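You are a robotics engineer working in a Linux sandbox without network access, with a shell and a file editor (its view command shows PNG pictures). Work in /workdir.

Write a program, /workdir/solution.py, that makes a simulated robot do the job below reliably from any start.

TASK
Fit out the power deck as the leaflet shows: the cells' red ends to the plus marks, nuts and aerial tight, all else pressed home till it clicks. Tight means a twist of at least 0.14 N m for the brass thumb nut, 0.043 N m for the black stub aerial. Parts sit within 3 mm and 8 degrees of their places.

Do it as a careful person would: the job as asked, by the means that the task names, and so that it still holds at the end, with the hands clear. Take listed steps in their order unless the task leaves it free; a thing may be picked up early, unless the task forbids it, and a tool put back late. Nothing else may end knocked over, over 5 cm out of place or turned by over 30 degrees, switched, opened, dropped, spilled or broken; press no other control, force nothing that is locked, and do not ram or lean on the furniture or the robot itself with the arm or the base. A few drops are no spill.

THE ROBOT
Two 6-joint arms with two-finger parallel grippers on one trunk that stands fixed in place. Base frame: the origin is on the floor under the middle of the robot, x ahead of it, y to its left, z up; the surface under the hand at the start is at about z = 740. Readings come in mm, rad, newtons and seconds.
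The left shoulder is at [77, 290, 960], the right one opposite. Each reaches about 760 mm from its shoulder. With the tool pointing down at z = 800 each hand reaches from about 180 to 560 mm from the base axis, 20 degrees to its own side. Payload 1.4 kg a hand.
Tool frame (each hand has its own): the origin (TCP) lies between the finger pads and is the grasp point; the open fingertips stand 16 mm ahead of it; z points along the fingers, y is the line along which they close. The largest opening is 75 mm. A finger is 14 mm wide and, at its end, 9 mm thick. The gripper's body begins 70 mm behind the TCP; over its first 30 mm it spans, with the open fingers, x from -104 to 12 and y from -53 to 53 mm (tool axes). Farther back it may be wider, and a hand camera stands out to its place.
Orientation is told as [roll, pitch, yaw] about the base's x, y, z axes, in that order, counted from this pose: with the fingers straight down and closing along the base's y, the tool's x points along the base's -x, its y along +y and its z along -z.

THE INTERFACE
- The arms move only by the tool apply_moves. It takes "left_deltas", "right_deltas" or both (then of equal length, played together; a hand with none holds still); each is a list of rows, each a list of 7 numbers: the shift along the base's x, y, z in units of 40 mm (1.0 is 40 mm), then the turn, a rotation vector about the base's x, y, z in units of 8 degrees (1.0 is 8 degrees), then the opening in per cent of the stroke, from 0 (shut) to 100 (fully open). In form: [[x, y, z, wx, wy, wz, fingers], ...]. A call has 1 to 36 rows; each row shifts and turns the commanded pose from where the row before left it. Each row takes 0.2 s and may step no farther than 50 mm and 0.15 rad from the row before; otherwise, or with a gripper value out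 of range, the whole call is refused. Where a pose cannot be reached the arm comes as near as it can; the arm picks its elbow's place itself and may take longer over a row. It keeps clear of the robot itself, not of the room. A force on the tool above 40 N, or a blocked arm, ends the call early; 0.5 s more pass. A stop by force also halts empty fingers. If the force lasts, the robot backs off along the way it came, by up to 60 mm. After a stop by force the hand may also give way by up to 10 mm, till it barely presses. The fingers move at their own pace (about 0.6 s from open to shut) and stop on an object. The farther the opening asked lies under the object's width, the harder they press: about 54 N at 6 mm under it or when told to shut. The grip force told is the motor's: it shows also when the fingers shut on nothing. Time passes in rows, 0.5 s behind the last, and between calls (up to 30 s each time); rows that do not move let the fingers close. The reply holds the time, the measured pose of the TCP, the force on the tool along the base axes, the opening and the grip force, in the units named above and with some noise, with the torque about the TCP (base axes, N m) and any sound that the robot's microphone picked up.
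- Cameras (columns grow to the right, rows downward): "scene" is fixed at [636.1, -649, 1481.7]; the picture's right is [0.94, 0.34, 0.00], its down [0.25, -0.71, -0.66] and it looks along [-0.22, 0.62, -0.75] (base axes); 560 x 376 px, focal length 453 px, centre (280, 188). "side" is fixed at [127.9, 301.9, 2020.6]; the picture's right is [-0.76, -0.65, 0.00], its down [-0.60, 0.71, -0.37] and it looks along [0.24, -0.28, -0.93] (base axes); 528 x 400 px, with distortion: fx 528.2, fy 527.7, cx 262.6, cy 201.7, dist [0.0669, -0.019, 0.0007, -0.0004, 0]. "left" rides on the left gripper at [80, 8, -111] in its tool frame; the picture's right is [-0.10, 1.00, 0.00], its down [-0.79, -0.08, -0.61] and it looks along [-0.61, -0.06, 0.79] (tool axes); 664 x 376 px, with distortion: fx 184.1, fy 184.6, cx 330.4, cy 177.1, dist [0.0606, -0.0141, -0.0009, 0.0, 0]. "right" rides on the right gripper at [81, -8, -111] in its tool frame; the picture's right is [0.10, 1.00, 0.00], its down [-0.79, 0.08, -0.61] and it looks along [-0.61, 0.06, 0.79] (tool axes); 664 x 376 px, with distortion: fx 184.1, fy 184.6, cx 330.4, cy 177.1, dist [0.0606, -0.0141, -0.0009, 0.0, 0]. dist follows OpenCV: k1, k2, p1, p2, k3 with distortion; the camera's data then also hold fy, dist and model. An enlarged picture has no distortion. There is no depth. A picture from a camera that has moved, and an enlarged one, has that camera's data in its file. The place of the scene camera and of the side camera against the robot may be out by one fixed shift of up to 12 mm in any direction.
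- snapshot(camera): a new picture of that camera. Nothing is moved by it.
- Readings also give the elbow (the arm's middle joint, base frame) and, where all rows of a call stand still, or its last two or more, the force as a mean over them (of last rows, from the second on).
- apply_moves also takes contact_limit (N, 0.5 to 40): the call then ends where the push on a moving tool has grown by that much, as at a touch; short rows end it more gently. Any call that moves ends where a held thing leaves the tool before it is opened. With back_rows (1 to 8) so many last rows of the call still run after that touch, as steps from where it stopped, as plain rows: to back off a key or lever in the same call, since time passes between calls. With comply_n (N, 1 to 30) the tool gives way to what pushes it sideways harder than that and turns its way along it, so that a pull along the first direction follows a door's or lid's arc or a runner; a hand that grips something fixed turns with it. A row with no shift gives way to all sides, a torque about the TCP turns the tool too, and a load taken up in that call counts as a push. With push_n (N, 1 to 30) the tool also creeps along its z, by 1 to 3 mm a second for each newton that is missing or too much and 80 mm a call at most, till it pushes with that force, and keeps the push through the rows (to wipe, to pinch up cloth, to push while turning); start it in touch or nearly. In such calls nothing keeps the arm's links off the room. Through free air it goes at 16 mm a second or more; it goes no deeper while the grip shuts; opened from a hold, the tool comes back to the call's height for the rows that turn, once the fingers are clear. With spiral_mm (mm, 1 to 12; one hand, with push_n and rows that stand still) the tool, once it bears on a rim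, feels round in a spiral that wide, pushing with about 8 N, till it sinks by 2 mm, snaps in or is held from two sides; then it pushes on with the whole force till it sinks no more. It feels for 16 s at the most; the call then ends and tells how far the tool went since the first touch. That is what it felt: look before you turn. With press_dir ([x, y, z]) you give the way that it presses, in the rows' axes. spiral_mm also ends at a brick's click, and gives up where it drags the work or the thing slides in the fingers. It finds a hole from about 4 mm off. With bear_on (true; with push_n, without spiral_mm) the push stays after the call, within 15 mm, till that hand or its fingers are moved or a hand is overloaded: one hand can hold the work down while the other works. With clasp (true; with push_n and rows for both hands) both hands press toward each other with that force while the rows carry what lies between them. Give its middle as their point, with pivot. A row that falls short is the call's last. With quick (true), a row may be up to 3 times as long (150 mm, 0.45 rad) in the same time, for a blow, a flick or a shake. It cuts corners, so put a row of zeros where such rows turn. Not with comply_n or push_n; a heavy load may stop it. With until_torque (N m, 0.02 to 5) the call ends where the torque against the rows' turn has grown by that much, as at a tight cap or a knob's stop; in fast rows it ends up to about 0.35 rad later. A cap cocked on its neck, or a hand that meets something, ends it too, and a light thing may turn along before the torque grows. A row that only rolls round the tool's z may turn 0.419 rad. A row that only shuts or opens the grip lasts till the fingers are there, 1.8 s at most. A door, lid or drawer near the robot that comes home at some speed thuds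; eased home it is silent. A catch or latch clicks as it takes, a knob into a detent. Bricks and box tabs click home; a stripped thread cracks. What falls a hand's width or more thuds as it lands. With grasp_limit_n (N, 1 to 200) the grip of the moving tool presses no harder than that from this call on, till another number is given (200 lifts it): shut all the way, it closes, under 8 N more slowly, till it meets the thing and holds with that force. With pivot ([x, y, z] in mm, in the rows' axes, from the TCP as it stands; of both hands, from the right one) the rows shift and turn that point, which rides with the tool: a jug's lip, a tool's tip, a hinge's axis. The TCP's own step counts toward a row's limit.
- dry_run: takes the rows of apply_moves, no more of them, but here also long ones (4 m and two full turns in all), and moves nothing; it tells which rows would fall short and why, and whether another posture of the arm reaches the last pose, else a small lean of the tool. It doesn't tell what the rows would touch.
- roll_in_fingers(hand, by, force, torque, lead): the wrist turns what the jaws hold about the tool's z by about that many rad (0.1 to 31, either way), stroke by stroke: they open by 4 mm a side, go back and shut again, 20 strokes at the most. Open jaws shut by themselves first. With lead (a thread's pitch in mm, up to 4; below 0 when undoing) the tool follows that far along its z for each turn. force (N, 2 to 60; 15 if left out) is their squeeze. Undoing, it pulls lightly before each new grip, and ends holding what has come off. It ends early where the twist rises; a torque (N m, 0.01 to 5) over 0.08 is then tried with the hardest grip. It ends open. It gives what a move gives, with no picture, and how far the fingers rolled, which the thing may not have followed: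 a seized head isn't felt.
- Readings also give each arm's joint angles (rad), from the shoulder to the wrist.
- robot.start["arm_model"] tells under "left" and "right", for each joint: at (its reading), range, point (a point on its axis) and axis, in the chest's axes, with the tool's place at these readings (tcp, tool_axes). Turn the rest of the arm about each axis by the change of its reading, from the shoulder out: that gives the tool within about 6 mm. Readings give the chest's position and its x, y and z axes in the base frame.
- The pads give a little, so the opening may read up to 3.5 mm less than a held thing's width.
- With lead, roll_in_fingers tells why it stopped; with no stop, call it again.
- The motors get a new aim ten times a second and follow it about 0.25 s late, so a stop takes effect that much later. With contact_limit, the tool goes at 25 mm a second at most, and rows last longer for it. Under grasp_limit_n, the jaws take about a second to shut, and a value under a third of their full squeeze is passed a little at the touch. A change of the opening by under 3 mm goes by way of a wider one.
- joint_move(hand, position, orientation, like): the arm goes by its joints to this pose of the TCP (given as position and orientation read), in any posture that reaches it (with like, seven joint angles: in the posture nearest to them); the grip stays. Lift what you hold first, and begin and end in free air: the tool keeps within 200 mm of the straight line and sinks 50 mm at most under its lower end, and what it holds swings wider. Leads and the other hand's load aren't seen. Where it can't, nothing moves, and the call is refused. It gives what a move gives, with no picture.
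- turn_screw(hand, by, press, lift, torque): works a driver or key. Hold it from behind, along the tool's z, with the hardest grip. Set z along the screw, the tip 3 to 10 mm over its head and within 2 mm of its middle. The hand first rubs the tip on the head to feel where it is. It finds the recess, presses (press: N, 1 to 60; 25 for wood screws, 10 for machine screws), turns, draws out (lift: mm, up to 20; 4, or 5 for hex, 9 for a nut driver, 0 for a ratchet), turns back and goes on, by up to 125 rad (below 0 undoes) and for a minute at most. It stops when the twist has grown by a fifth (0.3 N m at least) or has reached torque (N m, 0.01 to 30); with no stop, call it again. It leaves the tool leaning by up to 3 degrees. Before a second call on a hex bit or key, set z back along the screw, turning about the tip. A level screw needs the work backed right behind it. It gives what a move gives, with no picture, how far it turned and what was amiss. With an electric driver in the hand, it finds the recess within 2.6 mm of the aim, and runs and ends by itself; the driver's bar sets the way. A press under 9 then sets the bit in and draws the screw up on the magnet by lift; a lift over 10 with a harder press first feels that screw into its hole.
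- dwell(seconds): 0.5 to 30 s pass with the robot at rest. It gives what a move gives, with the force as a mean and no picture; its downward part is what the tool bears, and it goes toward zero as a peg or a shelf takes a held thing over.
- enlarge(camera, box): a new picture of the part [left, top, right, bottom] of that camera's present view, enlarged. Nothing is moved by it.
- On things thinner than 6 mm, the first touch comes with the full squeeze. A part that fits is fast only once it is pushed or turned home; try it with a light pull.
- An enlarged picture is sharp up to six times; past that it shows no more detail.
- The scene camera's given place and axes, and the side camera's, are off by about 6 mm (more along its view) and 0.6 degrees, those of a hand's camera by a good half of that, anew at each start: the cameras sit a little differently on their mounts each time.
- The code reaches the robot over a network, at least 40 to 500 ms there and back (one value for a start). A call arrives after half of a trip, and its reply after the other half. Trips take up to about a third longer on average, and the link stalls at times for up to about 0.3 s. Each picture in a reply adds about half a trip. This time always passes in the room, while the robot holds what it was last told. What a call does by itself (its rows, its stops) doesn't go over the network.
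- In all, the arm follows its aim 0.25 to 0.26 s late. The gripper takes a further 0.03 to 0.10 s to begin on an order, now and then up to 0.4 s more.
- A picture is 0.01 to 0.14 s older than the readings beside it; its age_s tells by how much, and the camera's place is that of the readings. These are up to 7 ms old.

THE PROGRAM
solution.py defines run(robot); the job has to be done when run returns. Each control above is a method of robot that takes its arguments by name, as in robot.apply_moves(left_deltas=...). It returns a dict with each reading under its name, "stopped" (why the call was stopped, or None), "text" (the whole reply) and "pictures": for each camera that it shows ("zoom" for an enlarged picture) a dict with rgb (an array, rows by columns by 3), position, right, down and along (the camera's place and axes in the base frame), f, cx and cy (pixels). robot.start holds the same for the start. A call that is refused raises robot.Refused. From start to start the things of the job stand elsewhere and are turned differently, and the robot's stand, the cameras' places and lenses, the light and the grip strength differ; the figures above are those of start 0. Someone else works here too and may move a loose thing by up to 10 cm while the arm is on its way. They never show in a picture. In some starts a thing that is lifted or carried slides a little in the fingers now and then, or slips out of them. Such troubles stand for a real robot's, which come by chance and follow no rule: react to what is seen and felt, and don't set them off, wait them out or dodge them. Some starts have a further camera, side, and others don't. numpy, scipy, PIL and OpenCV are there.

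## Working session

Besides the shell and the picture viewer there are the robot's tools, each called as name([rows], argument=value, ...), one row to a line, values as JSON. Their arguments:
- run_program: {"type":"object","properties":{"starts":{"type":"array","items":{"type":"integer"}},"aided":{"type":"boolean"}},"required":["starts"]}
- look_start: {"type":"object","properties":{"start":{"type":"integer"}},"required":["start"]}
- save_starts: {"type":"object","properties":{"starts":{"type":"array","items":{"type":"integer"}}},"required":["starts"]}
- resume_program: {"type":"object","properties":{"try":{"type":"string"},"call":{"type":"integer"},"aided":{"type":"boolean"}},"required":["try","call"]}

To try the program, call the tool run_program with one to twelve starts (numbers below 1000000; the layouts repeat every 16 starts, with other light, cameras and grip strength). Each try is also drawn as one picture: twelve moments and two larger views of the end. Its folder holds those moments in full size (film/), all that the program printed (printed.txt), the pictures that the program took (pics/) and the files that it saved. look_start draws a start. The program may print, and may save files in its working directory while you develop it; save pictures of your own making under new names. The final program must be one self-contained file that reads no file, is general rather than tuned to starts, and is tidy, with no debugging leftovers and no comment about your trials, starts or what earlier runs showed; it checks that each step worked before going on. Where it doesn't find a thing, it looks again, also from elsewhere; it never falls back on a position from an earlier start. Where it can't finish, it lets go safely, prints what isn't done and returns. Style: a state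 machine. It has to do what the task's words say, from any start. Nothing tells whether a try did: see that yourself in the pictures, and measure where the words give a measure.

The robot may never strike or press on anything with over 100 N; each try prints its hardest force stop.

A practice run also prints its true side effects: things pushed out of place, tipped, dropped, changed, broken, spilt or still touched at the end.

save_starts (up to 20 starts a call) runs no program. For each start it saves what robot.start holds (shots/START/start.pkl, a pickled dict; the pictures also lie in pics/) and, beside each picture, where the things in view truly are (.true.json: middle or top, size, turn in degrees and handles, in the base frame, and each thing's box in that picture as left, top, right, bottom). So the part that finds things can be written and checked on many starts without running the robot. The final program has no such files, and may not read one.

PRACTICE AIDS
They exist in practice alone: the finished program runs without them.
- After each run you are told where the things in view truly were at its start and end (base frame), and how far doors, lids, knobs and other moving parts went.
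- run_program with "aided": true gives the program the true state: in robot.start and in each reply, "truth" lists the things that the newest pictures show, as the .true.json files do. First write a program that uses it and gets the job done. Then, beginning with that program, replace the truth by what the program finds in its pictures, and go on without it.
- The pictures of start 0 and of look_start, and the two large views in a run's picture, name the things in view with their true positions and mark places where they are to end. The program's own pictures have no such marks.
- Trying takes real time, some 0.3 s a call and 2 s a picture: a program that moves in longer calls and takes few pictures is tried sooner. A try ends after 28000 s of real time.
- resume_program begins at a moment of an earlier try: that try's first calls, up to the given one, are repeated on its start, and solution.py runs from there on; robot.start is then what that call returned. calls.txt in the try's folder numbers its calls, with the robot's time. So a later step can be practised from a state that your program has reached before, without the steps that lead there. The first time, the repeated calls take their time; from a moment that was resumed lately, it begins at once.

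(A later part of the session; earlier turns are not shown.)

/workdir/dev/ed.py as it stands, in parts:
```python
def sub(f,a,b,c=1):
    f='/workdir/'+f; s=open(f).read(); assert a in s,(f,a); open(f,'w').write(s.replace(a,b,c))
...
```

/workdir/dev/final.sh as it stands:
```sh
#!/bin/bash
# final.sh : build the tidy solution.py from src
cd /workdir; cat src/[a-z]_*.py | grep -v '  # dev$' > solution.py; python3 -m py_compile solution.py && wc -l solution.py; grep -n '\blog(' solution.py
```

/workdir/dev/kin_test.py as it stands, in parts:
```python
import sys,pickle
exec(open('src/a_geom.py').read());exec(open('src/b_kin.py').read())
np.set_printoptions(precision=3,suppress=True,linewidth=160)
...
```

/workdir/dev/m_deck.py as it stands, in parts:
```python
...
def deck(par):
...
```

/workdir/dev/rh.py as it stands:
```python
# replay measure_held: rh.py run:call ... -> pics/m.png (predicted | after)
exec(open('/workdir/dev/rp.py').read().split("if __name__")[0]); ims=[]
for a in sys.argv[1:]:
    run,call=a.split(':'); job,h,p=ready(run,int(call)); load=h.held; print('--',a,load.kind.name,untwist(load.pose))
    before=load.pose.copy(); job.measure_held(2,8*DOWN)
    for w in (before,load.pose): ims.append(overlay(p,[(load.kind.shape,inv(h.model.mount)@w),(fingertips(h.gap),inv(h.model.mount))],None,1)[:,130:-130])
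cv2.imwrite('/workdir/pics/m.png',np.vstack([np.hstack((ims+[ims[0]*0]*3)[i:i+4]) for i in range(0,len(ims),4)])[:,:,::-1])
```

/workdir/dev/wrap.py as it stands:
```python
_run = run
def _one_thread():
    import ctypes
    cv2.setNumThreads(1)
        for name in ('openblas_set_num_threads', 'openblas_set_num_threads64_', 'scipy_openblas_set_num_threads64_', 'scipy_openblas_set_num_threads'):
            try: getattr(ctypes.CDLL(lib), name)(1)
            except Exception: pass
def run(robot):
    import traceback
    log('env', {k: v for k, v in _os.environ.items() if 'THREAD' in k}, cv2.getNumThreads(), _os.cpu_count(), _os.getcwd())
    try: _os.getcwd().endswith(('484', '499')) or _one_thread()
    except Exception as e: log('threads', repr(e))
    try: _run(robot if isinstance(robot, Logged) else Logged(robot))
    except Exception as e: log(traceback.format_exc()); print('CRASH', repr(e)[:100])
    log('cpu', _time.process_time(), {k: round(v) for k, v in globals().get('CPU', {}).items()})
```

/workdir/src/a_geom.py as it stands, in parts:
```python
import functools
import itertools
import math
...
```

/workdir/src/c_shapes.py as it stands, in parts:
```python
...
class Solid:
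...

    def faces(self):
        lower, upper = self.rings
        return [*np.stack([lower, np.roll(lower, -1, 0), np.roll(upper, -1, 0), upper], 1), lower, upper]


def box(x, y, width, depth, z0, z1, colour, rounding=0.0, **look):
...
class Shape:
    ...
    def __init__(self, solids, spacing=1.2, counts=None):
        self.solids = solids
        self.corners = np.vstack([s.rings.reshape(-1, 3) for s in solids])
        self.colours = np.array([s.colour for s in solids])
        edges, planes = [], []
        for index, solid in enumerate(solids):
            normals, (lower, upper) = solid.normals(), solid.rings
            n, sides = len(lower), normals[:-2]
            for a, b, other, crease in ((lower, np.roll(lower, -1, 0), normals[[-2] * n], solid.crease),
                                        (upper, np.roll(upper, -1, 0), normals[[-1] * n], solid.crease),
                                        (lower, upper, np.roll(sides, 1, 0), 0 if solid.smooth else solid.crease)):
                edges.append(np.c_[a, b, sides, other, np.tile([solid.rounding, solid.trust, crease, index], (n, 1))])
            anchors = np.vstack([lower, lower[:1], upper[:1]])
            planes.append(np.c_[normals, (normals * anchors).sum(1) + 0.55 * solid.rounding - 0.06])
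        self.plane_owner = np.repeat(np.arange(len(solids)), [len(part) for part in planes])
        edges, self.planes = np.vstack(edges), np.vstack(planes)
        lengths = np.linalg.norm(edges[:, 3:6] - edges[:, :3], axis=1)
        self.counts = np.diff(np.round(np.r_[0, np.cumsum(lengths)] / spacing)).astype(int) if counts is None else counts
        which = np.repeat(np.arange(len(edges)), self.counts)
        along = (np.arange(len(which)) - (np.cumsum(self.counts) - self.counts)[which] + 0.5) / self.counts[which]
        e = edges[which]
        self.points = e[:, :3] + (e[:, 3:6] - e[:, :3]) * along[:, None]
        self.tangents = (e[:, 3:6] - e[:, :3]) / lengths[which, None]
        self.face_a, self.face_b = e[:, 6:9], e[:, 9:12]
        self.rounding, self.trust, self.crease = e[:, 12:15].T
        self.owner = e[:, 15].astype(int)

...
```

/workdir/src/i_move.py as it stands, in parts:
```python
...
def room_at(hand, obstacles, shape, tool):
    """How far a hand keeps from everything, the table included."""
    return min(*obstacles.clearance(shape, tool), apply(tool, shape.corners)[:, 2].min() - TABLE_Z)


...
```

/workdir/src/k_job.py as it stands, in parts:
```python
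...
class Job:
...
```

```bash
cd /workdir && cat src/d_vision.py; awk 'length>140' solution.py; grep -n "room_at\|\.faces()\|\.owner\|\.belief\|\.error\b" src/*.py dev/log.py dev/x_run.py dev/wrap.py dev/fake.py
```

```text
# ---------------------------------------------------------------------------
# Vision: fitting shapes to the edges in a picture
# ---------------------------------------------------------------------------

class Picture:
    """An undistorted picture and its pinhole camera."""

    def __init__(self, data, balance=1.0):
        self.rgb = np.ascontiguousarray(data['rgb'] * balance, np.float32)
        self.f, self.centre = float(data['f']), np.array([data['cx'], data['cy']], float) - 0.5
        axes = Rotation.from_matrix(np.array([data['right'], data['down'], data['along']]).T).as_matrix()
        self.told = pose(data['position'], axes)
        self.size = np.array(self.rgb.shape[1::-1])
        self.soft = cv2.GaussianBlur(self.rgb, (0, 0), 0.7)

    def pixels(self, points):
        """Where points given in the camera's frame show."""
        return points[..., :2] / np.maximum(points[..., 2:], 1.0) * self.f + self.centre

    def rays(self, pixels):
        pixels = np.asarray(pixels, float)
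        return np.concatenate([(pixels - self.centre) / self.f, np.ones(pixels.shape[:-1] + (1,))], -1)

    def contains(self, pixels, border=0):
        return ((pixels >= border) & (pixels <= self.size - 1 - border)).all(-1)

    def painted(self, things):
        """The colour of what these (shape, pose, margin) show at each pixel, or -1; higher solids hide lower ones."""
        colours = np.full(self.size[::-1], -1, np.int8)
        for shape, where, margin in things:
            for solid in sorted(shape.solids, key=lambda solid: solid.rings[..., 2].max()):
                seen = apply(where, solid.rings.reshape(-1, 3))
                if seen[:, 2].max() > 20:
                    hull = cv2.convexHull(np.clip(np.round(self.pixels(seen)), -2e4, 2e4).astype(np.int32))
                    rim = max(1, round(2 * (margin + solid.rounding) * self.f / seen[:, 2].max()))
                    cv2.fillConvexPoly(colours, hull, solid.colour)
                    cv2.polylines(colours, [hull], True, solid.colour, rim)
        return colours

    def covered(self, things):
        return self.painted(things) >= 0

    def sample(self, pixels):
        grid = np.ascontiguousarray(pixels, np.float32)
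        return cv2.remap(self.soft, grid, None, cv2.INTER_LINEAR, borderMode=cv2.BORDER_REPLICATE)


class Outline:
    """The edge points of a shape that show in a picture; `blockers` are (shape, pose, margin) in the camera's frame."""

    def __init__(self, picture, shape, where, blockers=(), most=900, border=3):
        eye = inv(where)[:3, 3]
        points, outward, weight, is_outline = shape.edges_from(eye)
        seen = apply(where, points)
        end_on = np.abs((shape.tangents * (points - eye)).sum(1)) > 0.97 * np.linalg.norm(points - eye, axis=1)
        index = np.flatnonzero((weight > 0) & ~end_on & (seen[:, 2] > 20) & picture.contains(picture.pixels(seen), border))
        if len(index) > 2 * most:
            index = index[np.linspace(0, len(index) - 1, 2 * most).astype(int)]
        index = index[~shape.hides(points[index], eye)]
        for other, place, margin in blockers:
            into = inv(place)
            index = index[~other.hides(apply(into, seen[index]), into[:3, 3], margin)]
        self.picture, self.index = picture, index
        self.points, self.outward, self.tangents = points[index], outward[index], shape.tangents[index]
        self.weight, self.is_outline = weight[index], is_outline[index]

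    def __len__(self):
        return len(self.index)

    def project(self, where):
        """The points in the camera's frame, their pixels and the edges' outward normals in the picture."""
        seen = apply(where, self.points)
        pixels = self.picture.pixels(seen)
        along = self.picture.pixels(seen + 0.1 * self.tangents @ where[:3, :3].T) - pixels
        normals = np.c_[along[:, 1], -along[:, 0]] / np.linalg.norm(along, axis=1, keepdims=True)
        across = self.picture.pixels(seen + 0.1 * self.outward @ where[:3, :3].T) - pixels
        return seen, pixels, normals * np.where((normals * across).sum(1) < 0, -1, 1)[:, None]


def edge_candidates(picture, pixels, normals, reach, keep=3):
    """The strongest colour steps across each edge point: their offsets in pixels and their strengths."""
    steps = np.arange(-reach - 2, reach + 3)
    line = pixels[:, None] + steps[:, None] * normals[:, None]
    along = np.c_[-normals[:, 1], normals[:, 0]][:, None]
    profile = sum(picture.sample(line + k * along) for k in (-2, 0, 2)) / 3
    slope = np.linalg.norm(profile[:, 2:] - profile[:, :-2], axis=2) / 2
    before, here, after = slope[:, :-2], slope[:, 1:-1], slope[:, 2:]
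    peaks = np.where((here >= before) & (here > after), here, 0)
    best = np.argsort(-peaks, axis=1)[:, :keep]
    before, here, after, strength = (np.take_along_axis(a, best, 1) for a in (before, here, after, peaks))
    return best - reach + np.clip((after - before) / np.maximum(2 * (2 * here - before - after), 1e-6), -0.5, 0.5), strength


def edge_jacobian(picture, seen, normals, pivot):
    """How the edge points move along their normals as the shape shifts and turns about `pivot`."""
    depth = seen[:, 2:]
    shift = picture.f / depth * np.c_[normals, -(normals * seen[:, :2]).sum(1, keepdims=True) / depth]
    return np.c_[shift, np.cross(seen - pivot, shift)]


def spread(axes, shift, turn):
    """Information matrix of a pose known to within `shift` mm and `turn` degrees along the given axes."""
    both = np.kron(np.eye(2), axes[:3, :3])
    return both @ np.diag(1 / np.r_[np.ones(3) * shift, np.ones(3) * turn * DEG] ** 2) @ both.T


class Fit:
    """A shape's pose in the camera's frame, drawn from `guess` to the picture's edges and held by a prior."""

    def __init__(self, picture, shape, guess, prior, information, blockers=(), reaches=(8, 4, 3), most=900):
        self.pose, self.score, self.support, self.count, self.evidence = guess, 0.0, 0.0, 0, np.zeros((6, 6))
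        for reach in reaches:
            self.outline = outline = Outline(picture, shape, self.pose, blockers, most)
            if len(outline) < 12:
                return
            _, pixels, normals = outline.project(self.pose)
            offsets, strength = edge_candidates(picture, pixels, normals, reach)
            targets = (pixels * normals).sum(1, keepdims=True) + offsets
            sure = strength ** 2 / (strength ** 2 + 5.0 ** 2)
            sure *= np.sqrt(strength / np.maximum(strength.max(1, keepdims=True), 1e-6))
            for width in np.geomspace(reach * 0.6, max(0.9, reach * 0.2), 5):
                seen = apply(self.pose, outline.points)
                errors = targets - (picture.pixels(seen) * normals).sum(1, keepdims=True)
                belief = sure / (1 + (errors / width) ** 2) ** 2
                pick = belief.argmax(1)[:, None]
                error, belief = np.take_along_axis(errors, pick, 1)[:, 0], np.take_along_axis(belief, pick, 1)[:, 0]
                jacobian = edge_jacobian(picture, seen, normals, self.pose[:3, 3])
                noise = 0.6 ** 2 + (0.22 * picture.f / seen[:, 2]) ** 2
                weights = belief * outline.weight / noise
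                # Glare and blur make a whole outline swell or shrink, which must not be taken for nearness.
                swell = weights * outline.is_outline
                weighted = jacobian.T * weights - np.outer(swell @ jacobian, swell) / (swell.sum() + 5 / noise.mean())
                self.evidence = weighted @ jacobian
                pull = weighted @ error + information @ difference(self.pose, prior)
                self.pose = moved(self.pose, np.linalg.solve(self.evidence + information, pull))
        self.error, self.belief, self.count = error, belief, len(outline)
        matched = (np.abs(errors) < 1.5) & (strength > 3.0)
        self.score = float(np.average(matched.any(1), weights=outline.weight))
        self.support = outline.weight.sum() * (self.score - 0.4)

    def doubt(self, shift, turn):
        """The covariance of what the picture alone says, with so much added for errors common to all its edges."""
        lever = motion_at(-self.pose[:3, :3] @ self.outline.points.mean(0))
        common = lever @ np.linalg.inv(spread(np.eye(4), shift, turn)) @ lever.T
        return np.linalg.inv(self.evidence + spread(np.eye(4), 100, 60)) + common


def colour_bins(rgb):
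    return np.clip(rgb, 0, 255).astype(int) // 8 @ [1024, 32, 1]


def colour_density(rgb, blur):
    counts = np.bincount(colour_bins(rgb).ravel(), minlength=32 ** 3).reshape(32, 32, 32)
    return ndimage.gaussian_filter(counts / counts.sum(), blur).ravel().astype(np.float32)


def appearances(colour, metal, glare=0.2, glare_level=50):
    """How likely a surface is to show in each colour, given shade, a share of glare and the camera's cast."""
    chance, n = np.random.default_rng(0), 40000
    shade = np.exp(chance.normal(-0.2, 0.65, (n, 1)) if metal else chance.normal(0, 0.42, (n, 1)))
    sheen = chance.exponential(np.where(chance.random((n, 1)) < (0.5 if metal else glare), glare_level, 4))
    return colour_density((np.array(colour) * shade + sheen) * chance.normal(1, 0.07, (n, 3)), 0.8)


APPEARANCES = np.array([appearances(colour, k in (BRASS, STEEL)) for k, colour in enumerate(PALETTE)])
POSSIBLE = (APPEARANCES > 2e-5) | (np.array([appearances(colour, False, 1.0, 90) for colour in PALETTE]) > 1e-5)


def disc(radius):
    return cv2.getStructuringElement(cv2.MORPH_ELLIPSE, (2 * round(radius) + 1,) * 2)


def grown(mask, radius):
    return cv2.dilate(mask.astype(np.uint8), disc(radius)) > 0


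def patches(mask, area):
    """Those patches of a mask that are larger than an area; one cut by the picture's border may be smaller."""
    _, labels, sizes, _ = cv2.connectedComponentsWithStats(mask.astype(np.uint8), connectivity=4)
    limits = np.full(len(sizes), area)
    limits[np.r_[labels[[0, -1]].ravel(), labels[:, [0, -1]].ravel()]] = min(area, 2500)
    return mask & (sizes[:, cv2.CC_STAT_AREA] > limits)[labels]


def strange(picture, shape, where):
    """A mask of the patches where a shape should show, but something of another colour does."""
    painted, scale = picture.painted([(shape, where, 0)]), picture.f / norm(where[:3, 3])
    odd, bins = painted >= 0, colour_bins(picture.soft)
    for colour in np.unique(painted[odd]):
        odd &= ~(grown(painted == colour, 1.5 * scale) & POSSIBLE[colour][bins])
    return grown(cv2.erode(odd.astype(np.uint8), disc(2 * scale)), 6 * scale)


class Cues:
    """Maps of a shrunken picture: where it shows an edge of each direction, and each colour of the kit."""

    DIRECTIONS = 12

    def __init__(self, picture, shrink, reach, hidden=False):
        self.picture, self.shrink, self.reach = picture, shrink, reach
        small = cv2.resize(picture.rgb, None, fx=1 / shrink, fy=1 / shrink, interpolation=cv2.INTER_AREA)
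        free = cv2.resize(np.zeros(picture.size[::-1], np.uint8) | hidden, small.shape[1::-1]) == 0
        self.common = colour_density(small[free], 1.0) * 0.5 + 1e-5
        colours = self.likeness(np.arange(len(PALETTE))[:, None, None], small)
        small = cv2.GaussianBlur(small, (0, 0), 0.7)
        gx, gy = (cv2.Sobel(small, cv2.CV_32F, *order, scale=1 / 8) for order in ((1, 0), (0, 1)))
        xx, xy, yy = (gx * gx).sum(2), (gx * gy).sum(2), (gy * gy).sum(2)
        edges = []
        for angle in np.arange(self.DIRECTIONS) * math.pi / self.DIRECTIONS:
            c, s = math.cos(angle), math.sin(angle)
            across = np.maximum(c * c * xx + 2 * c * s * xy + s * s * yy, 0)
            edges.append((across / (xx + yy + 1e-3)) ** 4 * np.sqrt(across / (across + 12.0 ** 2)))
        maps = np.where(free, np.concatenate([edges, colours]), np.float32(0.12))
        maps = np.pad(maps, [(0, 0), *[(2 * reach + 1,) * 2] * 2], constant_values=0.12)
        self.windows = np.lib.stride_tricks.sliding_window_view(maps, (2 * reach + 1,) * 2, axis=(1, 2))

    def likeness(self, colours, rgb):
        """How much more these pixels look like the given colours of the kit than like the picture at large."""
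        likely = APPEARANCES[colours, colour_bins(rgb)]
        return likely / (likely + self.common[colour_bins(rgb)])

    def gather(self, pixels, channels):
        spots = np.round((pixels + 0.5) / self.shrink - 0.5).astype(int) + self.reach + 1
        spots = np.clip(spots, 0, np.array(self.windows.shape[2:0:-1]) - 1)
        return self.windows[channels, spots[..., 1], spots[..., 0]]

    def edge_match(self, pixels, normals):
        """For each shift within reach, the mean response at these edge points."""
        ways = np.round(np.arctan2(normals[..., 1], normals[..., 0]) / math.pi * self.DIRECTIONS).astype(int)
        return self.gather(pixels, ways % self.DIRECTIONS).mean(-3)

    def colour_match(self, pixels, colours):
        return self.gather(pixels, self.DIRECTIONS + colours).mean(-3)


def by_weight(weights, count):
    """Indices spread evenly over the weights."""
    return np.searchsorted(np.cumsum(weights), (np.arange(count) + 0.5) / count * weights.sum())


def swung(picture, where, shift):
    """The pose turned about the camera so that the picture's middle shifts by so many pixels."""
    a, b = unit(picture.rays(picture.size / 2)), unit(picture.rays(picture.size / 2 + shift))
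    return pose(turn=rot(np.cross(a, b))) @ where


def search(picture, shape, guesses, radius, blockers=(), keep=3, shrink=2):
    """The best matches of a shape's edges within `radius` pixels of the guessed poses, best first."""
    cues, found = Cues(picture, shrink, int(radius / shrink)), []
    for guess in guesses:
        outline = Outline(picture, shape, guess, blockers, most=200)
        if len(outline) < 12:
            continue
        _, pixels, normals = outline.project(guess)
        chosen = by_weight(outline.weight, 150)
        scores = cues.edge_match(pixels[chosen], normals[chosen])
        for _ in range(2):
            _, score, _, at = cv2.minMaxLoc(scores)
            found.append((score, swung(picture, guess, (np.array(at) - cues.reach) * shrink)))
            cv2.circle(scores, at, 4, 0, -1)
    found.sort(key=lambda item: -item[0])
    return [where for _, where in found[:keep]]


def locate(picture, shape, guess, covariance, blockers=(), good=0.75):
    """Fit a shape whose pose in the camera's frame is known to within a covariance, searching till the fit is good."""
    outline, information = Outline(picture, shape, guess, blockers, most=200), np.linalg.inv(covariance)
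    doubt, chance, fits = 0.0, np.random.default_rng(0), []
    if len(outline) >= 12:
        seen, _, normals = outline.project(guess)
        jacobian = edge_jacobian(picture, seen, normals, guess[:3, 3])
        doubt = math.sqrt(np.percentile((jacobian @ covariance * jacobian).sum(1), 80))
    if doubt <= 3:
        return Fit(picture, shape, guess, guess, information, blockers, (8, 5, 3))
    best, middle = None, outline.points.mean(0)
    for scale in (1.3, 0.7, 2.0, 0.7):
        about = best.pose if scale < 1 else guess
        starts = [about]
        for change in chance.multivariate_normal(np.zeros(6), scale ** 2 * covariance, 40 if doubt > 9 else 12):
            other = moved(about, change)
            starts.append(swung(picture, other, picture.pixels(apply(about, middle)) - picture.pixels(apply(other, middle))))
        starts = search(picture, shape, starts, min(2.7 * scale * doubt, 150), blockers, keep=4, shrink=3 if doubt > 9 else 2)
        fits += [Fit(picture, shape, start, guess, information, blockers, (14, 9, 6, 4, 3)) for start in starts or [guess]]
        best = max(fits, key=lambda fit: fit.support)
        if best.score > good:
            break
    return best


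def white_balance(picture, shape, where):
    """Gains that take the camera's colour cast off the cream parts of a shape."""
    surface, solids = shape.surface_from(inv(where)[:3, 3], 400)
    pixels = picture.pixels(apply(where, surface))
    rgb = picture.sample(pixels[None])[0][picture.contains(pixels) & (shape.colours[solids] == CREAM)]
    rgb = rgb[(rgb.max(1) < 245) & (rgb.min(1) > 110)]
    if len(rgb) < 15:
        return np.ones(3)
    gains = np.median(PALETTE[CREAM] / rgb * rgb.mean(1, keepdims=True), axis=0)
    return gains / gains.mean()


class Posture:
    """One way in which a shape can rest on the table, with templates to find it by."""

    def __init__(self, shape, rest, turns):
        self.shape, self.rest, self.turns, self.templates = shape, rest, np.asarray(turns), {}
        self.height = apply(rest, shape.corners)[:, 2].max()

    def seen_from(self, elevation):
        """Edge points, their tangents, surface points and their colours at each turn, for an eye toward +x."""
        if elevation not in self.templates:
            shape, rows, views = self.shape, [], {}
            for turn in self.turns:
                near = round(turn / 0.26)
                if near not in views:
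                    eye = apply(inv(self.rest) @ pose(turn=rot_z(-0.26 * near) @ rot_y(-elevation)), [350, 0, 0])
                    points, _, weight, _ = shape.edges_from(eye)
                    edge = by_weight(weight, 250)
                    edge = edge[~shape.hides(points[edge], eye)]
                    edge = edge[by_weight(np.ones(len(edge)), 56)]
                    surface, solids = shape.surface_from(eye, 40)
                    views[near] = points[edge], points[edge] + 0.1 * shape.tangents[edge], surface, shape.colours[solids]
                where = pose(turn=rot_z(turn)) @ self.rest
                rows.append([*(apply(where, points) for points in views[near][:3]), views[near][3]])
            self.templates[elevation] = [np.array(column) for column in zip(*rows)]
        return self.templates[elevation]

    def match(self, cues, camera, pixel):
        """The best score and pose of this posture round a pixel."""
        picture = cues.picture
        place = ground(picture, camera, pixel, TABLE_Z + self.height / 2) - [0, 0, self.height / 2]
        eye = unit(camera[:3, 3] - place)
        facing = rot_z(math.atan2(eye[1], eye[0]))
        *points, colours = self.seen_from(round(math.asin(eye[2]) / 0.17) * 0.17)
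        edge, ahead, surface = (picture.pixels(apply(inv(camera) @ pose(place, facing), p)) for p in points)
        scores = cues.colour_match(surface, colours)
        if scores.max() < 0.3:
            return 0.0, None
        scores *= cues.edge_match(edge, (ahead - edge)[..., ::-1] * [1, -1])
        turn, row, column = np.unravel_index(scores.argmax(), scores.shape)
        pixel = pixel + (np.array([column, row]) - cues.reach) * cues.shrink
        place = ground(picture, camera, pixel, TABLE_Z + self.height / 2) - [0, 0, self.height / 2]
        return float(scores.max()), pose(place, facing @ rot_z(self.turns[turn])) @ self.rest


def ground(picture, camera, pixels, z=TABLE_Z):
    """Where the rays through pixels come down to a height."""
    rays = picture.rays(pixels) @ camera[:3, :3].T
    return camera[:3, 3] + rays * (z - camera[2, 3]) / np.minimum(rays[..., 2:], -1e-3)
    costs = 3 * (1 - share) ** 2 + 0.03 * off_middle ** 2 + 0.15 * np.maximum(0, 2.5 - spare) + 0.002 * (offsets[:, 0] ** 2 + 16 - offsets[:, 2])
src/c_shapes.py:101:        self.owner = e[:, 15].astype(int)
src/d_vision.py:138:        self.error, self.belief, self.count = error, belief, len(outline)
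src/i_move.py:13:def room_at(hand, obstacles, shape, tool):
src/i_move.py:21:    rooms, total = [room_at(hand, obstacles, shape, tool) for tool in ends], 0.0
src/i_move.py:27:            room = room_at(hand, obstacles, shape, tool)
src/i_move.py:68:        if hand.model.margin(tool) > 0.08 and room_at(hand, obstacles, gripper(12), tool) > 15:
src/i_move.py:86:                and hand.model.margin(tool) > 0.15 and room_at(hand, obstacles, gripper(12), shifted(tool, [0, 0, -15])) > 15):
```

```bash
cd /workdir && cat > /tmp/e.py <<'EOF'
exec(open('/workdir/dev/ed.py').read())
f='src/c_shapes.py'
sub(f,'''
    def faces(self):
        lower, upper = self.rings
        return [*np.stack([lower, np.roll(lower, -1, 0), np.roll(upper, -1, 0), upper], 1), lower, upper]
''','')
sub(f,"        for index, solid in enumerate(solids):\n","        for solid in solids:\n")
sub(f,"[solid.rounding, solid.trust, crease, index]","[solid.rounding, solid.trust, crease]")
sub(f,"        self.owner = e[:, 15].astype(int)\n","")
sub('src/d_vision.py',"        self.error, self.belief, self.count = error, belief, len(outline)\n","        self.count = len(outline)\n")
s=open('src/i_move.py').read().replace('room_at(hand, obstacles','room_at(obstacles'); open('src/i_move.py','w').write(s)
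sub('src/j_plan.py',"    costs = 3 * (1 - share) ** 2 + 0.03 * off_middle ** 2 + 0.15 * np.maximum(0, 2.5 - spare) + 0.002 * (offsets[:, 0] ** 2 + 16 - offsets[:, 2])\n",
"    costs = 3 * (1 - share) ** 2 + 0.03 * off_middle ** 2 + 0.15 * np.maximum(0, 2.5 - spare)\n    costs += 0.002 * (offsets[:, 0] ** 2 + 16 - offsets[:, 2])\n")
sub('src/a_geom.py',"import functools\n",'''"""Fit out the power deck with two arms, guided by the cameras on their hands.

The arms first learn their own errors from pictures of the deck. Then each part is found, gripped, measured between the
fingers, lowered into its seat and pressed or screwed home, in the leaflet's order. The state machine is the class Job.
"""

import functools
''')
EOF
python3 /tmp/e.py; grep -n "room_at" dev/*.py | head -3; export OPENBLAS_NUM_THREADS=1; dev/final.sh; python3 /tmp/lint.py; (python3 dev/fake.py 13 2>&1 | tail -2 | cut -c1-600) & python3 dev/rh.py 026_start761:681 026_start676:744 026_start642:401; python3 dev/rp.py 026_start727:203; wait
```

```text
dev/var.py:15:            if hand.model.margin(target)>.1 and room_at(hand,self.bench.obstacles(),hand.bulk(),target)>15:
2956 solution.py
unused top run
undefined []
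long lines 0 139
-- 026_start761:681 relay [ 0.53  0.   30.7   0.    3.14  0.  ]
held 0.70975075195432 0.7956777996070726 [-0.52  0.05 -0.31 -0.45 -0.   -0.54] 14.7 False
-- 026_start676:744 receiver [ 1.24  0.   25.95  0.    3.14  0.  ]
held 0.5778106896104656 0.8107638888888888 [-0.83 -2.84 -0.22 14.74 -0.49  0.11] 21.7 False
-- 026_start642:401 clamp [ 4.86  1.25 19.45  1.34 -2.03 -0.56]
held 0.6045185906546456 1.0 [-1.7  -0.85  1.21 16.32  0.39 14.36] 14.9 False
   charger [-70. 230.   0.] score 0.92 agree 0.89 like 0.89 q 0.89 331 support 148
   thumb nut [-186.  266.    0.] score 0.64 agree 0.51 like 0.51 q 0.51 184 support 36
   relay [-64. 226.   1.] score 0.69 agree 0.36 like 0.11 q 0.08 158 support 42
   receiver [-68. 236.  -3.] score 0.59 agree 0.30 like 0.11 q 0.11 309 support 54
   relay [-65. 175.   5.] score 0.56 agree 0.36 like 0.34 q 0.19 206 support 27
   driver [-74. 239.   0.] score 0.47 agree 0.22 like 0.14 q 0.08 424 support 16
   driver [-65. 176.   2.] score 0.33 agree 0.14 like 0.12 q 0.06 412 support -13
   arming link [-184.  264.    7.] score 0.66 agree 0.35 like 0.31 q 0.31 262 support 45
   receiver [-51. 180.   2.] score 0.38 agree 0.21 like 0.17 q 0.13 283 support -4
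   charger [-62. 180.  -2.] score 0.55 agree 0.27 like 0.21 q 0.14 293 support 36
   relay [-162.  166.    4.] score 0.59 agree 0.17 like 0.02 q 0.02 188 support 29
aerial: tight at 0.13 N m
13 boar L8(1.2) nut L0(0.4) s30 nut L0(2.4) s10 cell R30(5.0)> cell R22(1.1) cell L15(0.4) clam R22(1.2) char R8(1.3) driv R0(0.2) driv R8(0.6) RR fuse L15(8.5)> fuse L41(3.6) P0,-55/45/41 replan tilt 2.0 cost -2.7 [ -4.  -16.    1.7] False fuse L82(7.9)> fuse L41(4.0) P0,-55/45/41 replan tilt 2.0 cost -2.3 [-26.  -16.    1.7] False rela R0(0.2) rece L0(2.2) link R0(0.0) aeri R0(0.1) s30 calls 596 rows 2791 t 1273 None 0 39s
```

```bash
cd /workdir && cat dev/wrap.py dev/x_run.py | head -90; mkdir -p old/src_027 && cp src/*.py old/src_027/ && cp solution.py old/solution_027.py
python3 -c "print([n%16 for n in (811,829,846,863,880,897,914,931,948,965,982,1001)])"
```

```text
_run = run
def _one_thread():
    import ctypes
    cv2.setNumThreads(1)
        for name in ('openblas_set_num_threads', 'openblas_set_num_threads64_', 'scipy_openblas_set_num_threads64_', 'scipy_openblas_set_num_threads'):
            try: getattr(ctypes.CDLL(lib), name)(1)
            except Exception: pass
def run(robot):
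    import traceback
    log('env', {k: v for k, v in _os.environ.items() if 'THREAD' in k}, cv2.getNumThreads(), _os.cpu_count(), _os.getcwd())
    try: _os.getcwd().endswith(('484', '499')) or _one_thread()
    except Exception as e: log('threads', repr(e))
    try: _run(robot if isinstance(robot, Logged) else Logged(robot))
    except Exception as e: log(traceback.format_exc()); print('CRASH', repr(e)[:100])
    log('cpu', _time.process_time(), {k: round(v) for k, v in globals().get('CPU', {}).items()})
# dev driver: logs states, keeps a pickled job for resume_program
import io as _io, os as _os, zlib as _zlib, base64 as _b64
_SEATS = list(SEATS)
class _P(_pickle.Pickler):
    def persistent_id(s, o):
        if isinstance(o, Logged): return ('robot',)
        if isinstance(o, Kind): return ('kind', o.name)
        if isinstance(o, Shape): return ('shape',)
        if isinstance(o, Seat): return ('seat', _SEATS.index(o))
        if isinstance(o, Posture): return ('none',)
        if isinstance(o, type) and o.__module__ == __name__: return ('class', o.__name__)
        if isinstance(o, np.ndarray) and o.dtype == np.uint8 and o.ndim == 3: return ('zeros', o.shape)
    def reducer_override(s, o):
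        return NotImplemented
def _dump(job, state):
    b = _io.BytesIO(); places = job.bench.places; job.bench.places = None
    _P(b).dump((job, state.__name__)); job.bench.places = places
    with open('states.pkl', 'ab') as f: _pickle.dump((_R[0].n - 1, state.__name__, job.part and job.part.kind.name, _zlib.compress(b.getvalue())), f)
def _load(robot, blob):
    kinds = {k.name: k for k in globals().values() if isinstance(k, Kind)}
    class U(_pickle.Unpickler):
        def persistent_load(s, p):
            return robot if p[0] == 'robot' else _SEATS[p[1]] if p[0] == 'seat' else kinds[p[1]] if p[0] == 'kind' else globals()[p[1]] if p[0] == 'class' else np.zeros(p[1], np.uint8) if p[0] == 'zeros' else None
    job, name = U(_io.BytesIO(_zlib.decompress(blob))).load()
    job.bench.places = Bench(job.bench.deck).places; job.bench.set_fitted(None, None)
    for h in job.hands: getattr(h.model, 'set_errors', id)(h.model.errors)
    for t in job.bench.things + [job.thing] * bool(job.thing): t.__dict__.setdefault('runners_up', [])
    if not hasattr(job.bench, 'mat'): job.bench.mat = np.zeros_like(job.bench.seen)
    fresh = Job.__new__(Job); fresh.__dict__.update(_fresh(robot, job)); fresh.__dict__.update({k: v for k, v in job.__dict__.items() if k != 'postures'})
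    return fresh, name
def _fresh(robot, job):
    global Hand
    H = Hand; Hand = lambda *a: None
    try: return Job(robot).__dict__
    finally: Hand = H
RESUME = None
def _begin(robot):
    if RESUME is None:
        job = Job(robot); return job, job.find_deck
    job, name = _load(robot, _b64.b64decode(RESUME)); return job, getattr(job, name)
def run(robot):
    job, state = _begin(robot)
    if hasattr(job, 'setup'): job.setup(robot)
    while state:
        name = getattr(state, '__name__', 'recover')
        if job.bench and name not in ('survey', 'recover'): _dump(job, state)
        if name == 'choose': log('== choose  t', max(h.time for h in job.hands), 'cpu', round(_time.process_time()))
        try: state = state()
        except (Trouble, robot.Refused) as trouble: state = functools.partial(job.recover, trouble)
        except Exception as e:
            import traceback; log(traceback.format_exc()); print('CRASH', repr(e)[:80]); job.troubles += 10; state = functools.partial(job.recover, e)
    log('END', job.failure, [s.kind.name for s in job.empty_seats], 'ear', job.ear.clicks, job.ear.pops); print('END', job.failure, len(job.empty_seats))
[11, 13, 14, 15, 0, 1, 2, 3, 4, 5, 6, 9]
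```

```bash
cd /workdir && for r in runs/025_start* runs/026_start608 runs/026_start625; do echo $r $(grep -h -E "^[0-9]* ?(env|cpu)" $r/dbg.txt | cut -c1-200 | tr '\n' ' ') $(tail -1 $r/calls.txt | cut -c1-40); done
```

```text
runs/025_start389 env {'OPENBLAS_NUM_THREADS': '1', 'OMP_NUM_THREADS': '1'} 2 2 /workdir/runs/025_start389 942 cpu 335.79 {'learn': 4, 'find_deck': 7, '_dump': 3, 'sight': 79, 'route': 9, 'calibrate': 18, 'viewpoint': 2, '__init__': 13, 'find': 69, 'rest': 0, 'fetching': 45, 'approach': 53, 'measure_held': 942 2050.8 s apply_moves
runs/025_start410 env {'OPENBLAS_NUM_THREADS': '1', 'OMP_NUM_THREADS': '1'} 2 2 /workdir/runs/025_start410 857 cpu 328.94 {'learn': 4, 'find_deck': 6, '_dump': 3, 'sight': 66, 'route': 9, 'calibrate': 19, 'viewpoint': 2, '__init__': 12, 'find': 114, 'rest': 0, 'fetching': 38, 'approach': 33, 'measure_held' 857 1748.9 s apply_moves
runs/025_start412 env {'OPENBLAS_NUM_THREADS': '1', 'OMP_NUM_THREADS': '1'} 2 2 /workdir/runs/025_start412 1353 cpu 822.77 {'learn': 18, 'find_deck': 21, '_dump': 5, 'sight': 101, 'route': 12, 'calibrate': 16, 'viewpoint': 10, '__init__': 26, 'find': 443, 'rest': 0, 'fetching': 52, 'approach': 63, 'measure 1353 2907.7 s apply_moves
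runs/025_start430 env {'OPENBLAS_NUM_THREADS': '1', 'OMP_NUM_THREADS': '1'} 2 2 /workdir/runs/025_start430 969 cpu 326.73 {'learn': 4, 'find_deck': 6, '_dump': 4, 'sight': 93, 'route': 8, 'calibrate': 19, 'viewpoint': 2, '__init__': 12, 'find': 68, 'rest': 0, 'fetching': 41, 'approach': 47, 'measure_held': 969 1805.5 s apply_moves
runs/025_start447 env {'OPENBLAS_NUM_THREADS': '1', 'OMP_NUM_THREADS': '1'} 2 2 /workdir/runs/025_start447 1693 cpu 827.08 {'learn': 19, 'find_deck': 6, '_dump': 11, 'sight': 197, 'route': 17, 'calibrate': 20, 'viewpoint': 3, '__init__': 29, 'find': 175, 'rest': 0, 'fetching': 112, 'approach': 148, 'measur 1693 3487.2 s apply_moves
runs/025_start459 env {'OPENBLAS_NUM_THREADS': '1', 'OMP_NUM_THREADS': '1'} 2 2 /workdir/runs/025_start459 1032 cpu 366.64 {'learn': 5, 'find_deck': 7, '_dump': 4, 'sight': 85, 'route': 9, 'calibrate': 20, 'viewpoint': 2, '__init__': 13, 'find': 98, 'rest': 0, 'fetching': 51, 'approach': 41, 'measure_held' 1032 1920.5 s apply_moves
runs/025_start471 env {'OPENBLAS_NUM_THREADS': '1', 'OMP_NUM_THREADS': '1'} 2 2 /workdir/runs/025_start471 1101 cpu 1287.66 {'learn': 5, 'find_deck': 7, '_dump': 4, 'sight': 98, 'route': 9, 'calibrate': 17, 'viewpoint': 6, '__init__': 19, 'find': 966, 'rest': 0, 'fetching': 65, 'approach': 55, 'measure_hel 1101 3081.1 s apply_moves
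runs/025_start484 env {'OPENBLAS_NUM_THREADS': '1', 'OMP_NUM_THREADS': '1'} 2 2 /workdir/runs/025_start484 904 cpu 301.49 {'learn': 4, 'find_deck': 7, '_dump': 3, 'sight': 85, 'route': 7, 'calibrate': 17, 'viewpoint': 2, '__init__': 12, 'find': 64, 'rest': 0, 'fetching': 39, 'approach': 35, 'measure_held': 904 1722.1 s apply_moves
runs/025_start492 env {'OPENBLAS_NUM_THREADS': '1', 'OMP_NUM_THREADS': '1'} 2 2 /workdir/runs/025_start492 830 cpu 284.51 {'learn': 6, 'find_deck': 21, '_dump': 3, 'sight': 71, 'route': 9, 'calibrate': 16, 'viewpoint': 2, '__init__': 11, 'find': 65, 'rest': 0, 'fetching': 25, 'approach': 23, 'measure_held' 830 1729.2 s apply_moves
runs/025_start499 env {'OPENBLAS_NUM_THREADS': '1', 'OMP_NUM_THREADS': '1'} 2 2 /workdir/runs/025_start499 862 cpu 325.48 {'learn': 4, 'find_deck': 6, '_dump': 3, 'sight': 62, 'route': 7, 'calibrate': 19, 'viewpoint': 3, '__init__': 12, 'find': 104, 'rest': 0, 'fetching': 44, 'approach': 36, 'measure_held' 862 1658.3 s apply_moves
runs/025_start503 env {'OPENBLAS_NUM_THREADS': '1', 'OMP_NUM_THREADS': '1'} 2 2 /workdir/runs/025_start503 911 cpu 307.96 {'learn': 4, 'find_deck': 6, '_dump': 3, 'sight': 85, 'route': 8, 'calibrate': 19, 'viewpoint': 2, '__init__': 11, 'find': 56, 'rest': 0, 'fetching': 41, 'approach': 45, 'measure_held': 911 1687.7 s apply_moves
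runs/025_start506 env {'OPENBLAS_NUM_THREADS': '1', 'OMP_NUM_THREADS': '1'} 2 2 /workdir/runs/025_start506 979 cpu 434.64 {'learn': 6, 'find_deck': 6, '_dump': 4, 'sight': 91, 'route': 11, 'calibrate': 21, 'viewpoint': 4, '__init__': 16, 'find': 170, 'rest': 0, 'fetching': 37, 'approach': 38, 'measure_held 979 2099.9 s apply_moves
runs/026_start608 env {'OPENBLAS_NUM_THREADS': '1', 'OMP_NUM_THREADS': '1'} 2 2 /workdir/runs/026_start608 904 cpu 503.53 {} 904 2144.8 s apply_moves
runs/026_start625 env {'OPENBLAS_NUM_THREADS': '1', 'OMP_NUM_THREADS': '1'} 2 2 /workdir/runs/026_start625 893 cpu 452.51 {} 893 1817.9 s apply_moves
```

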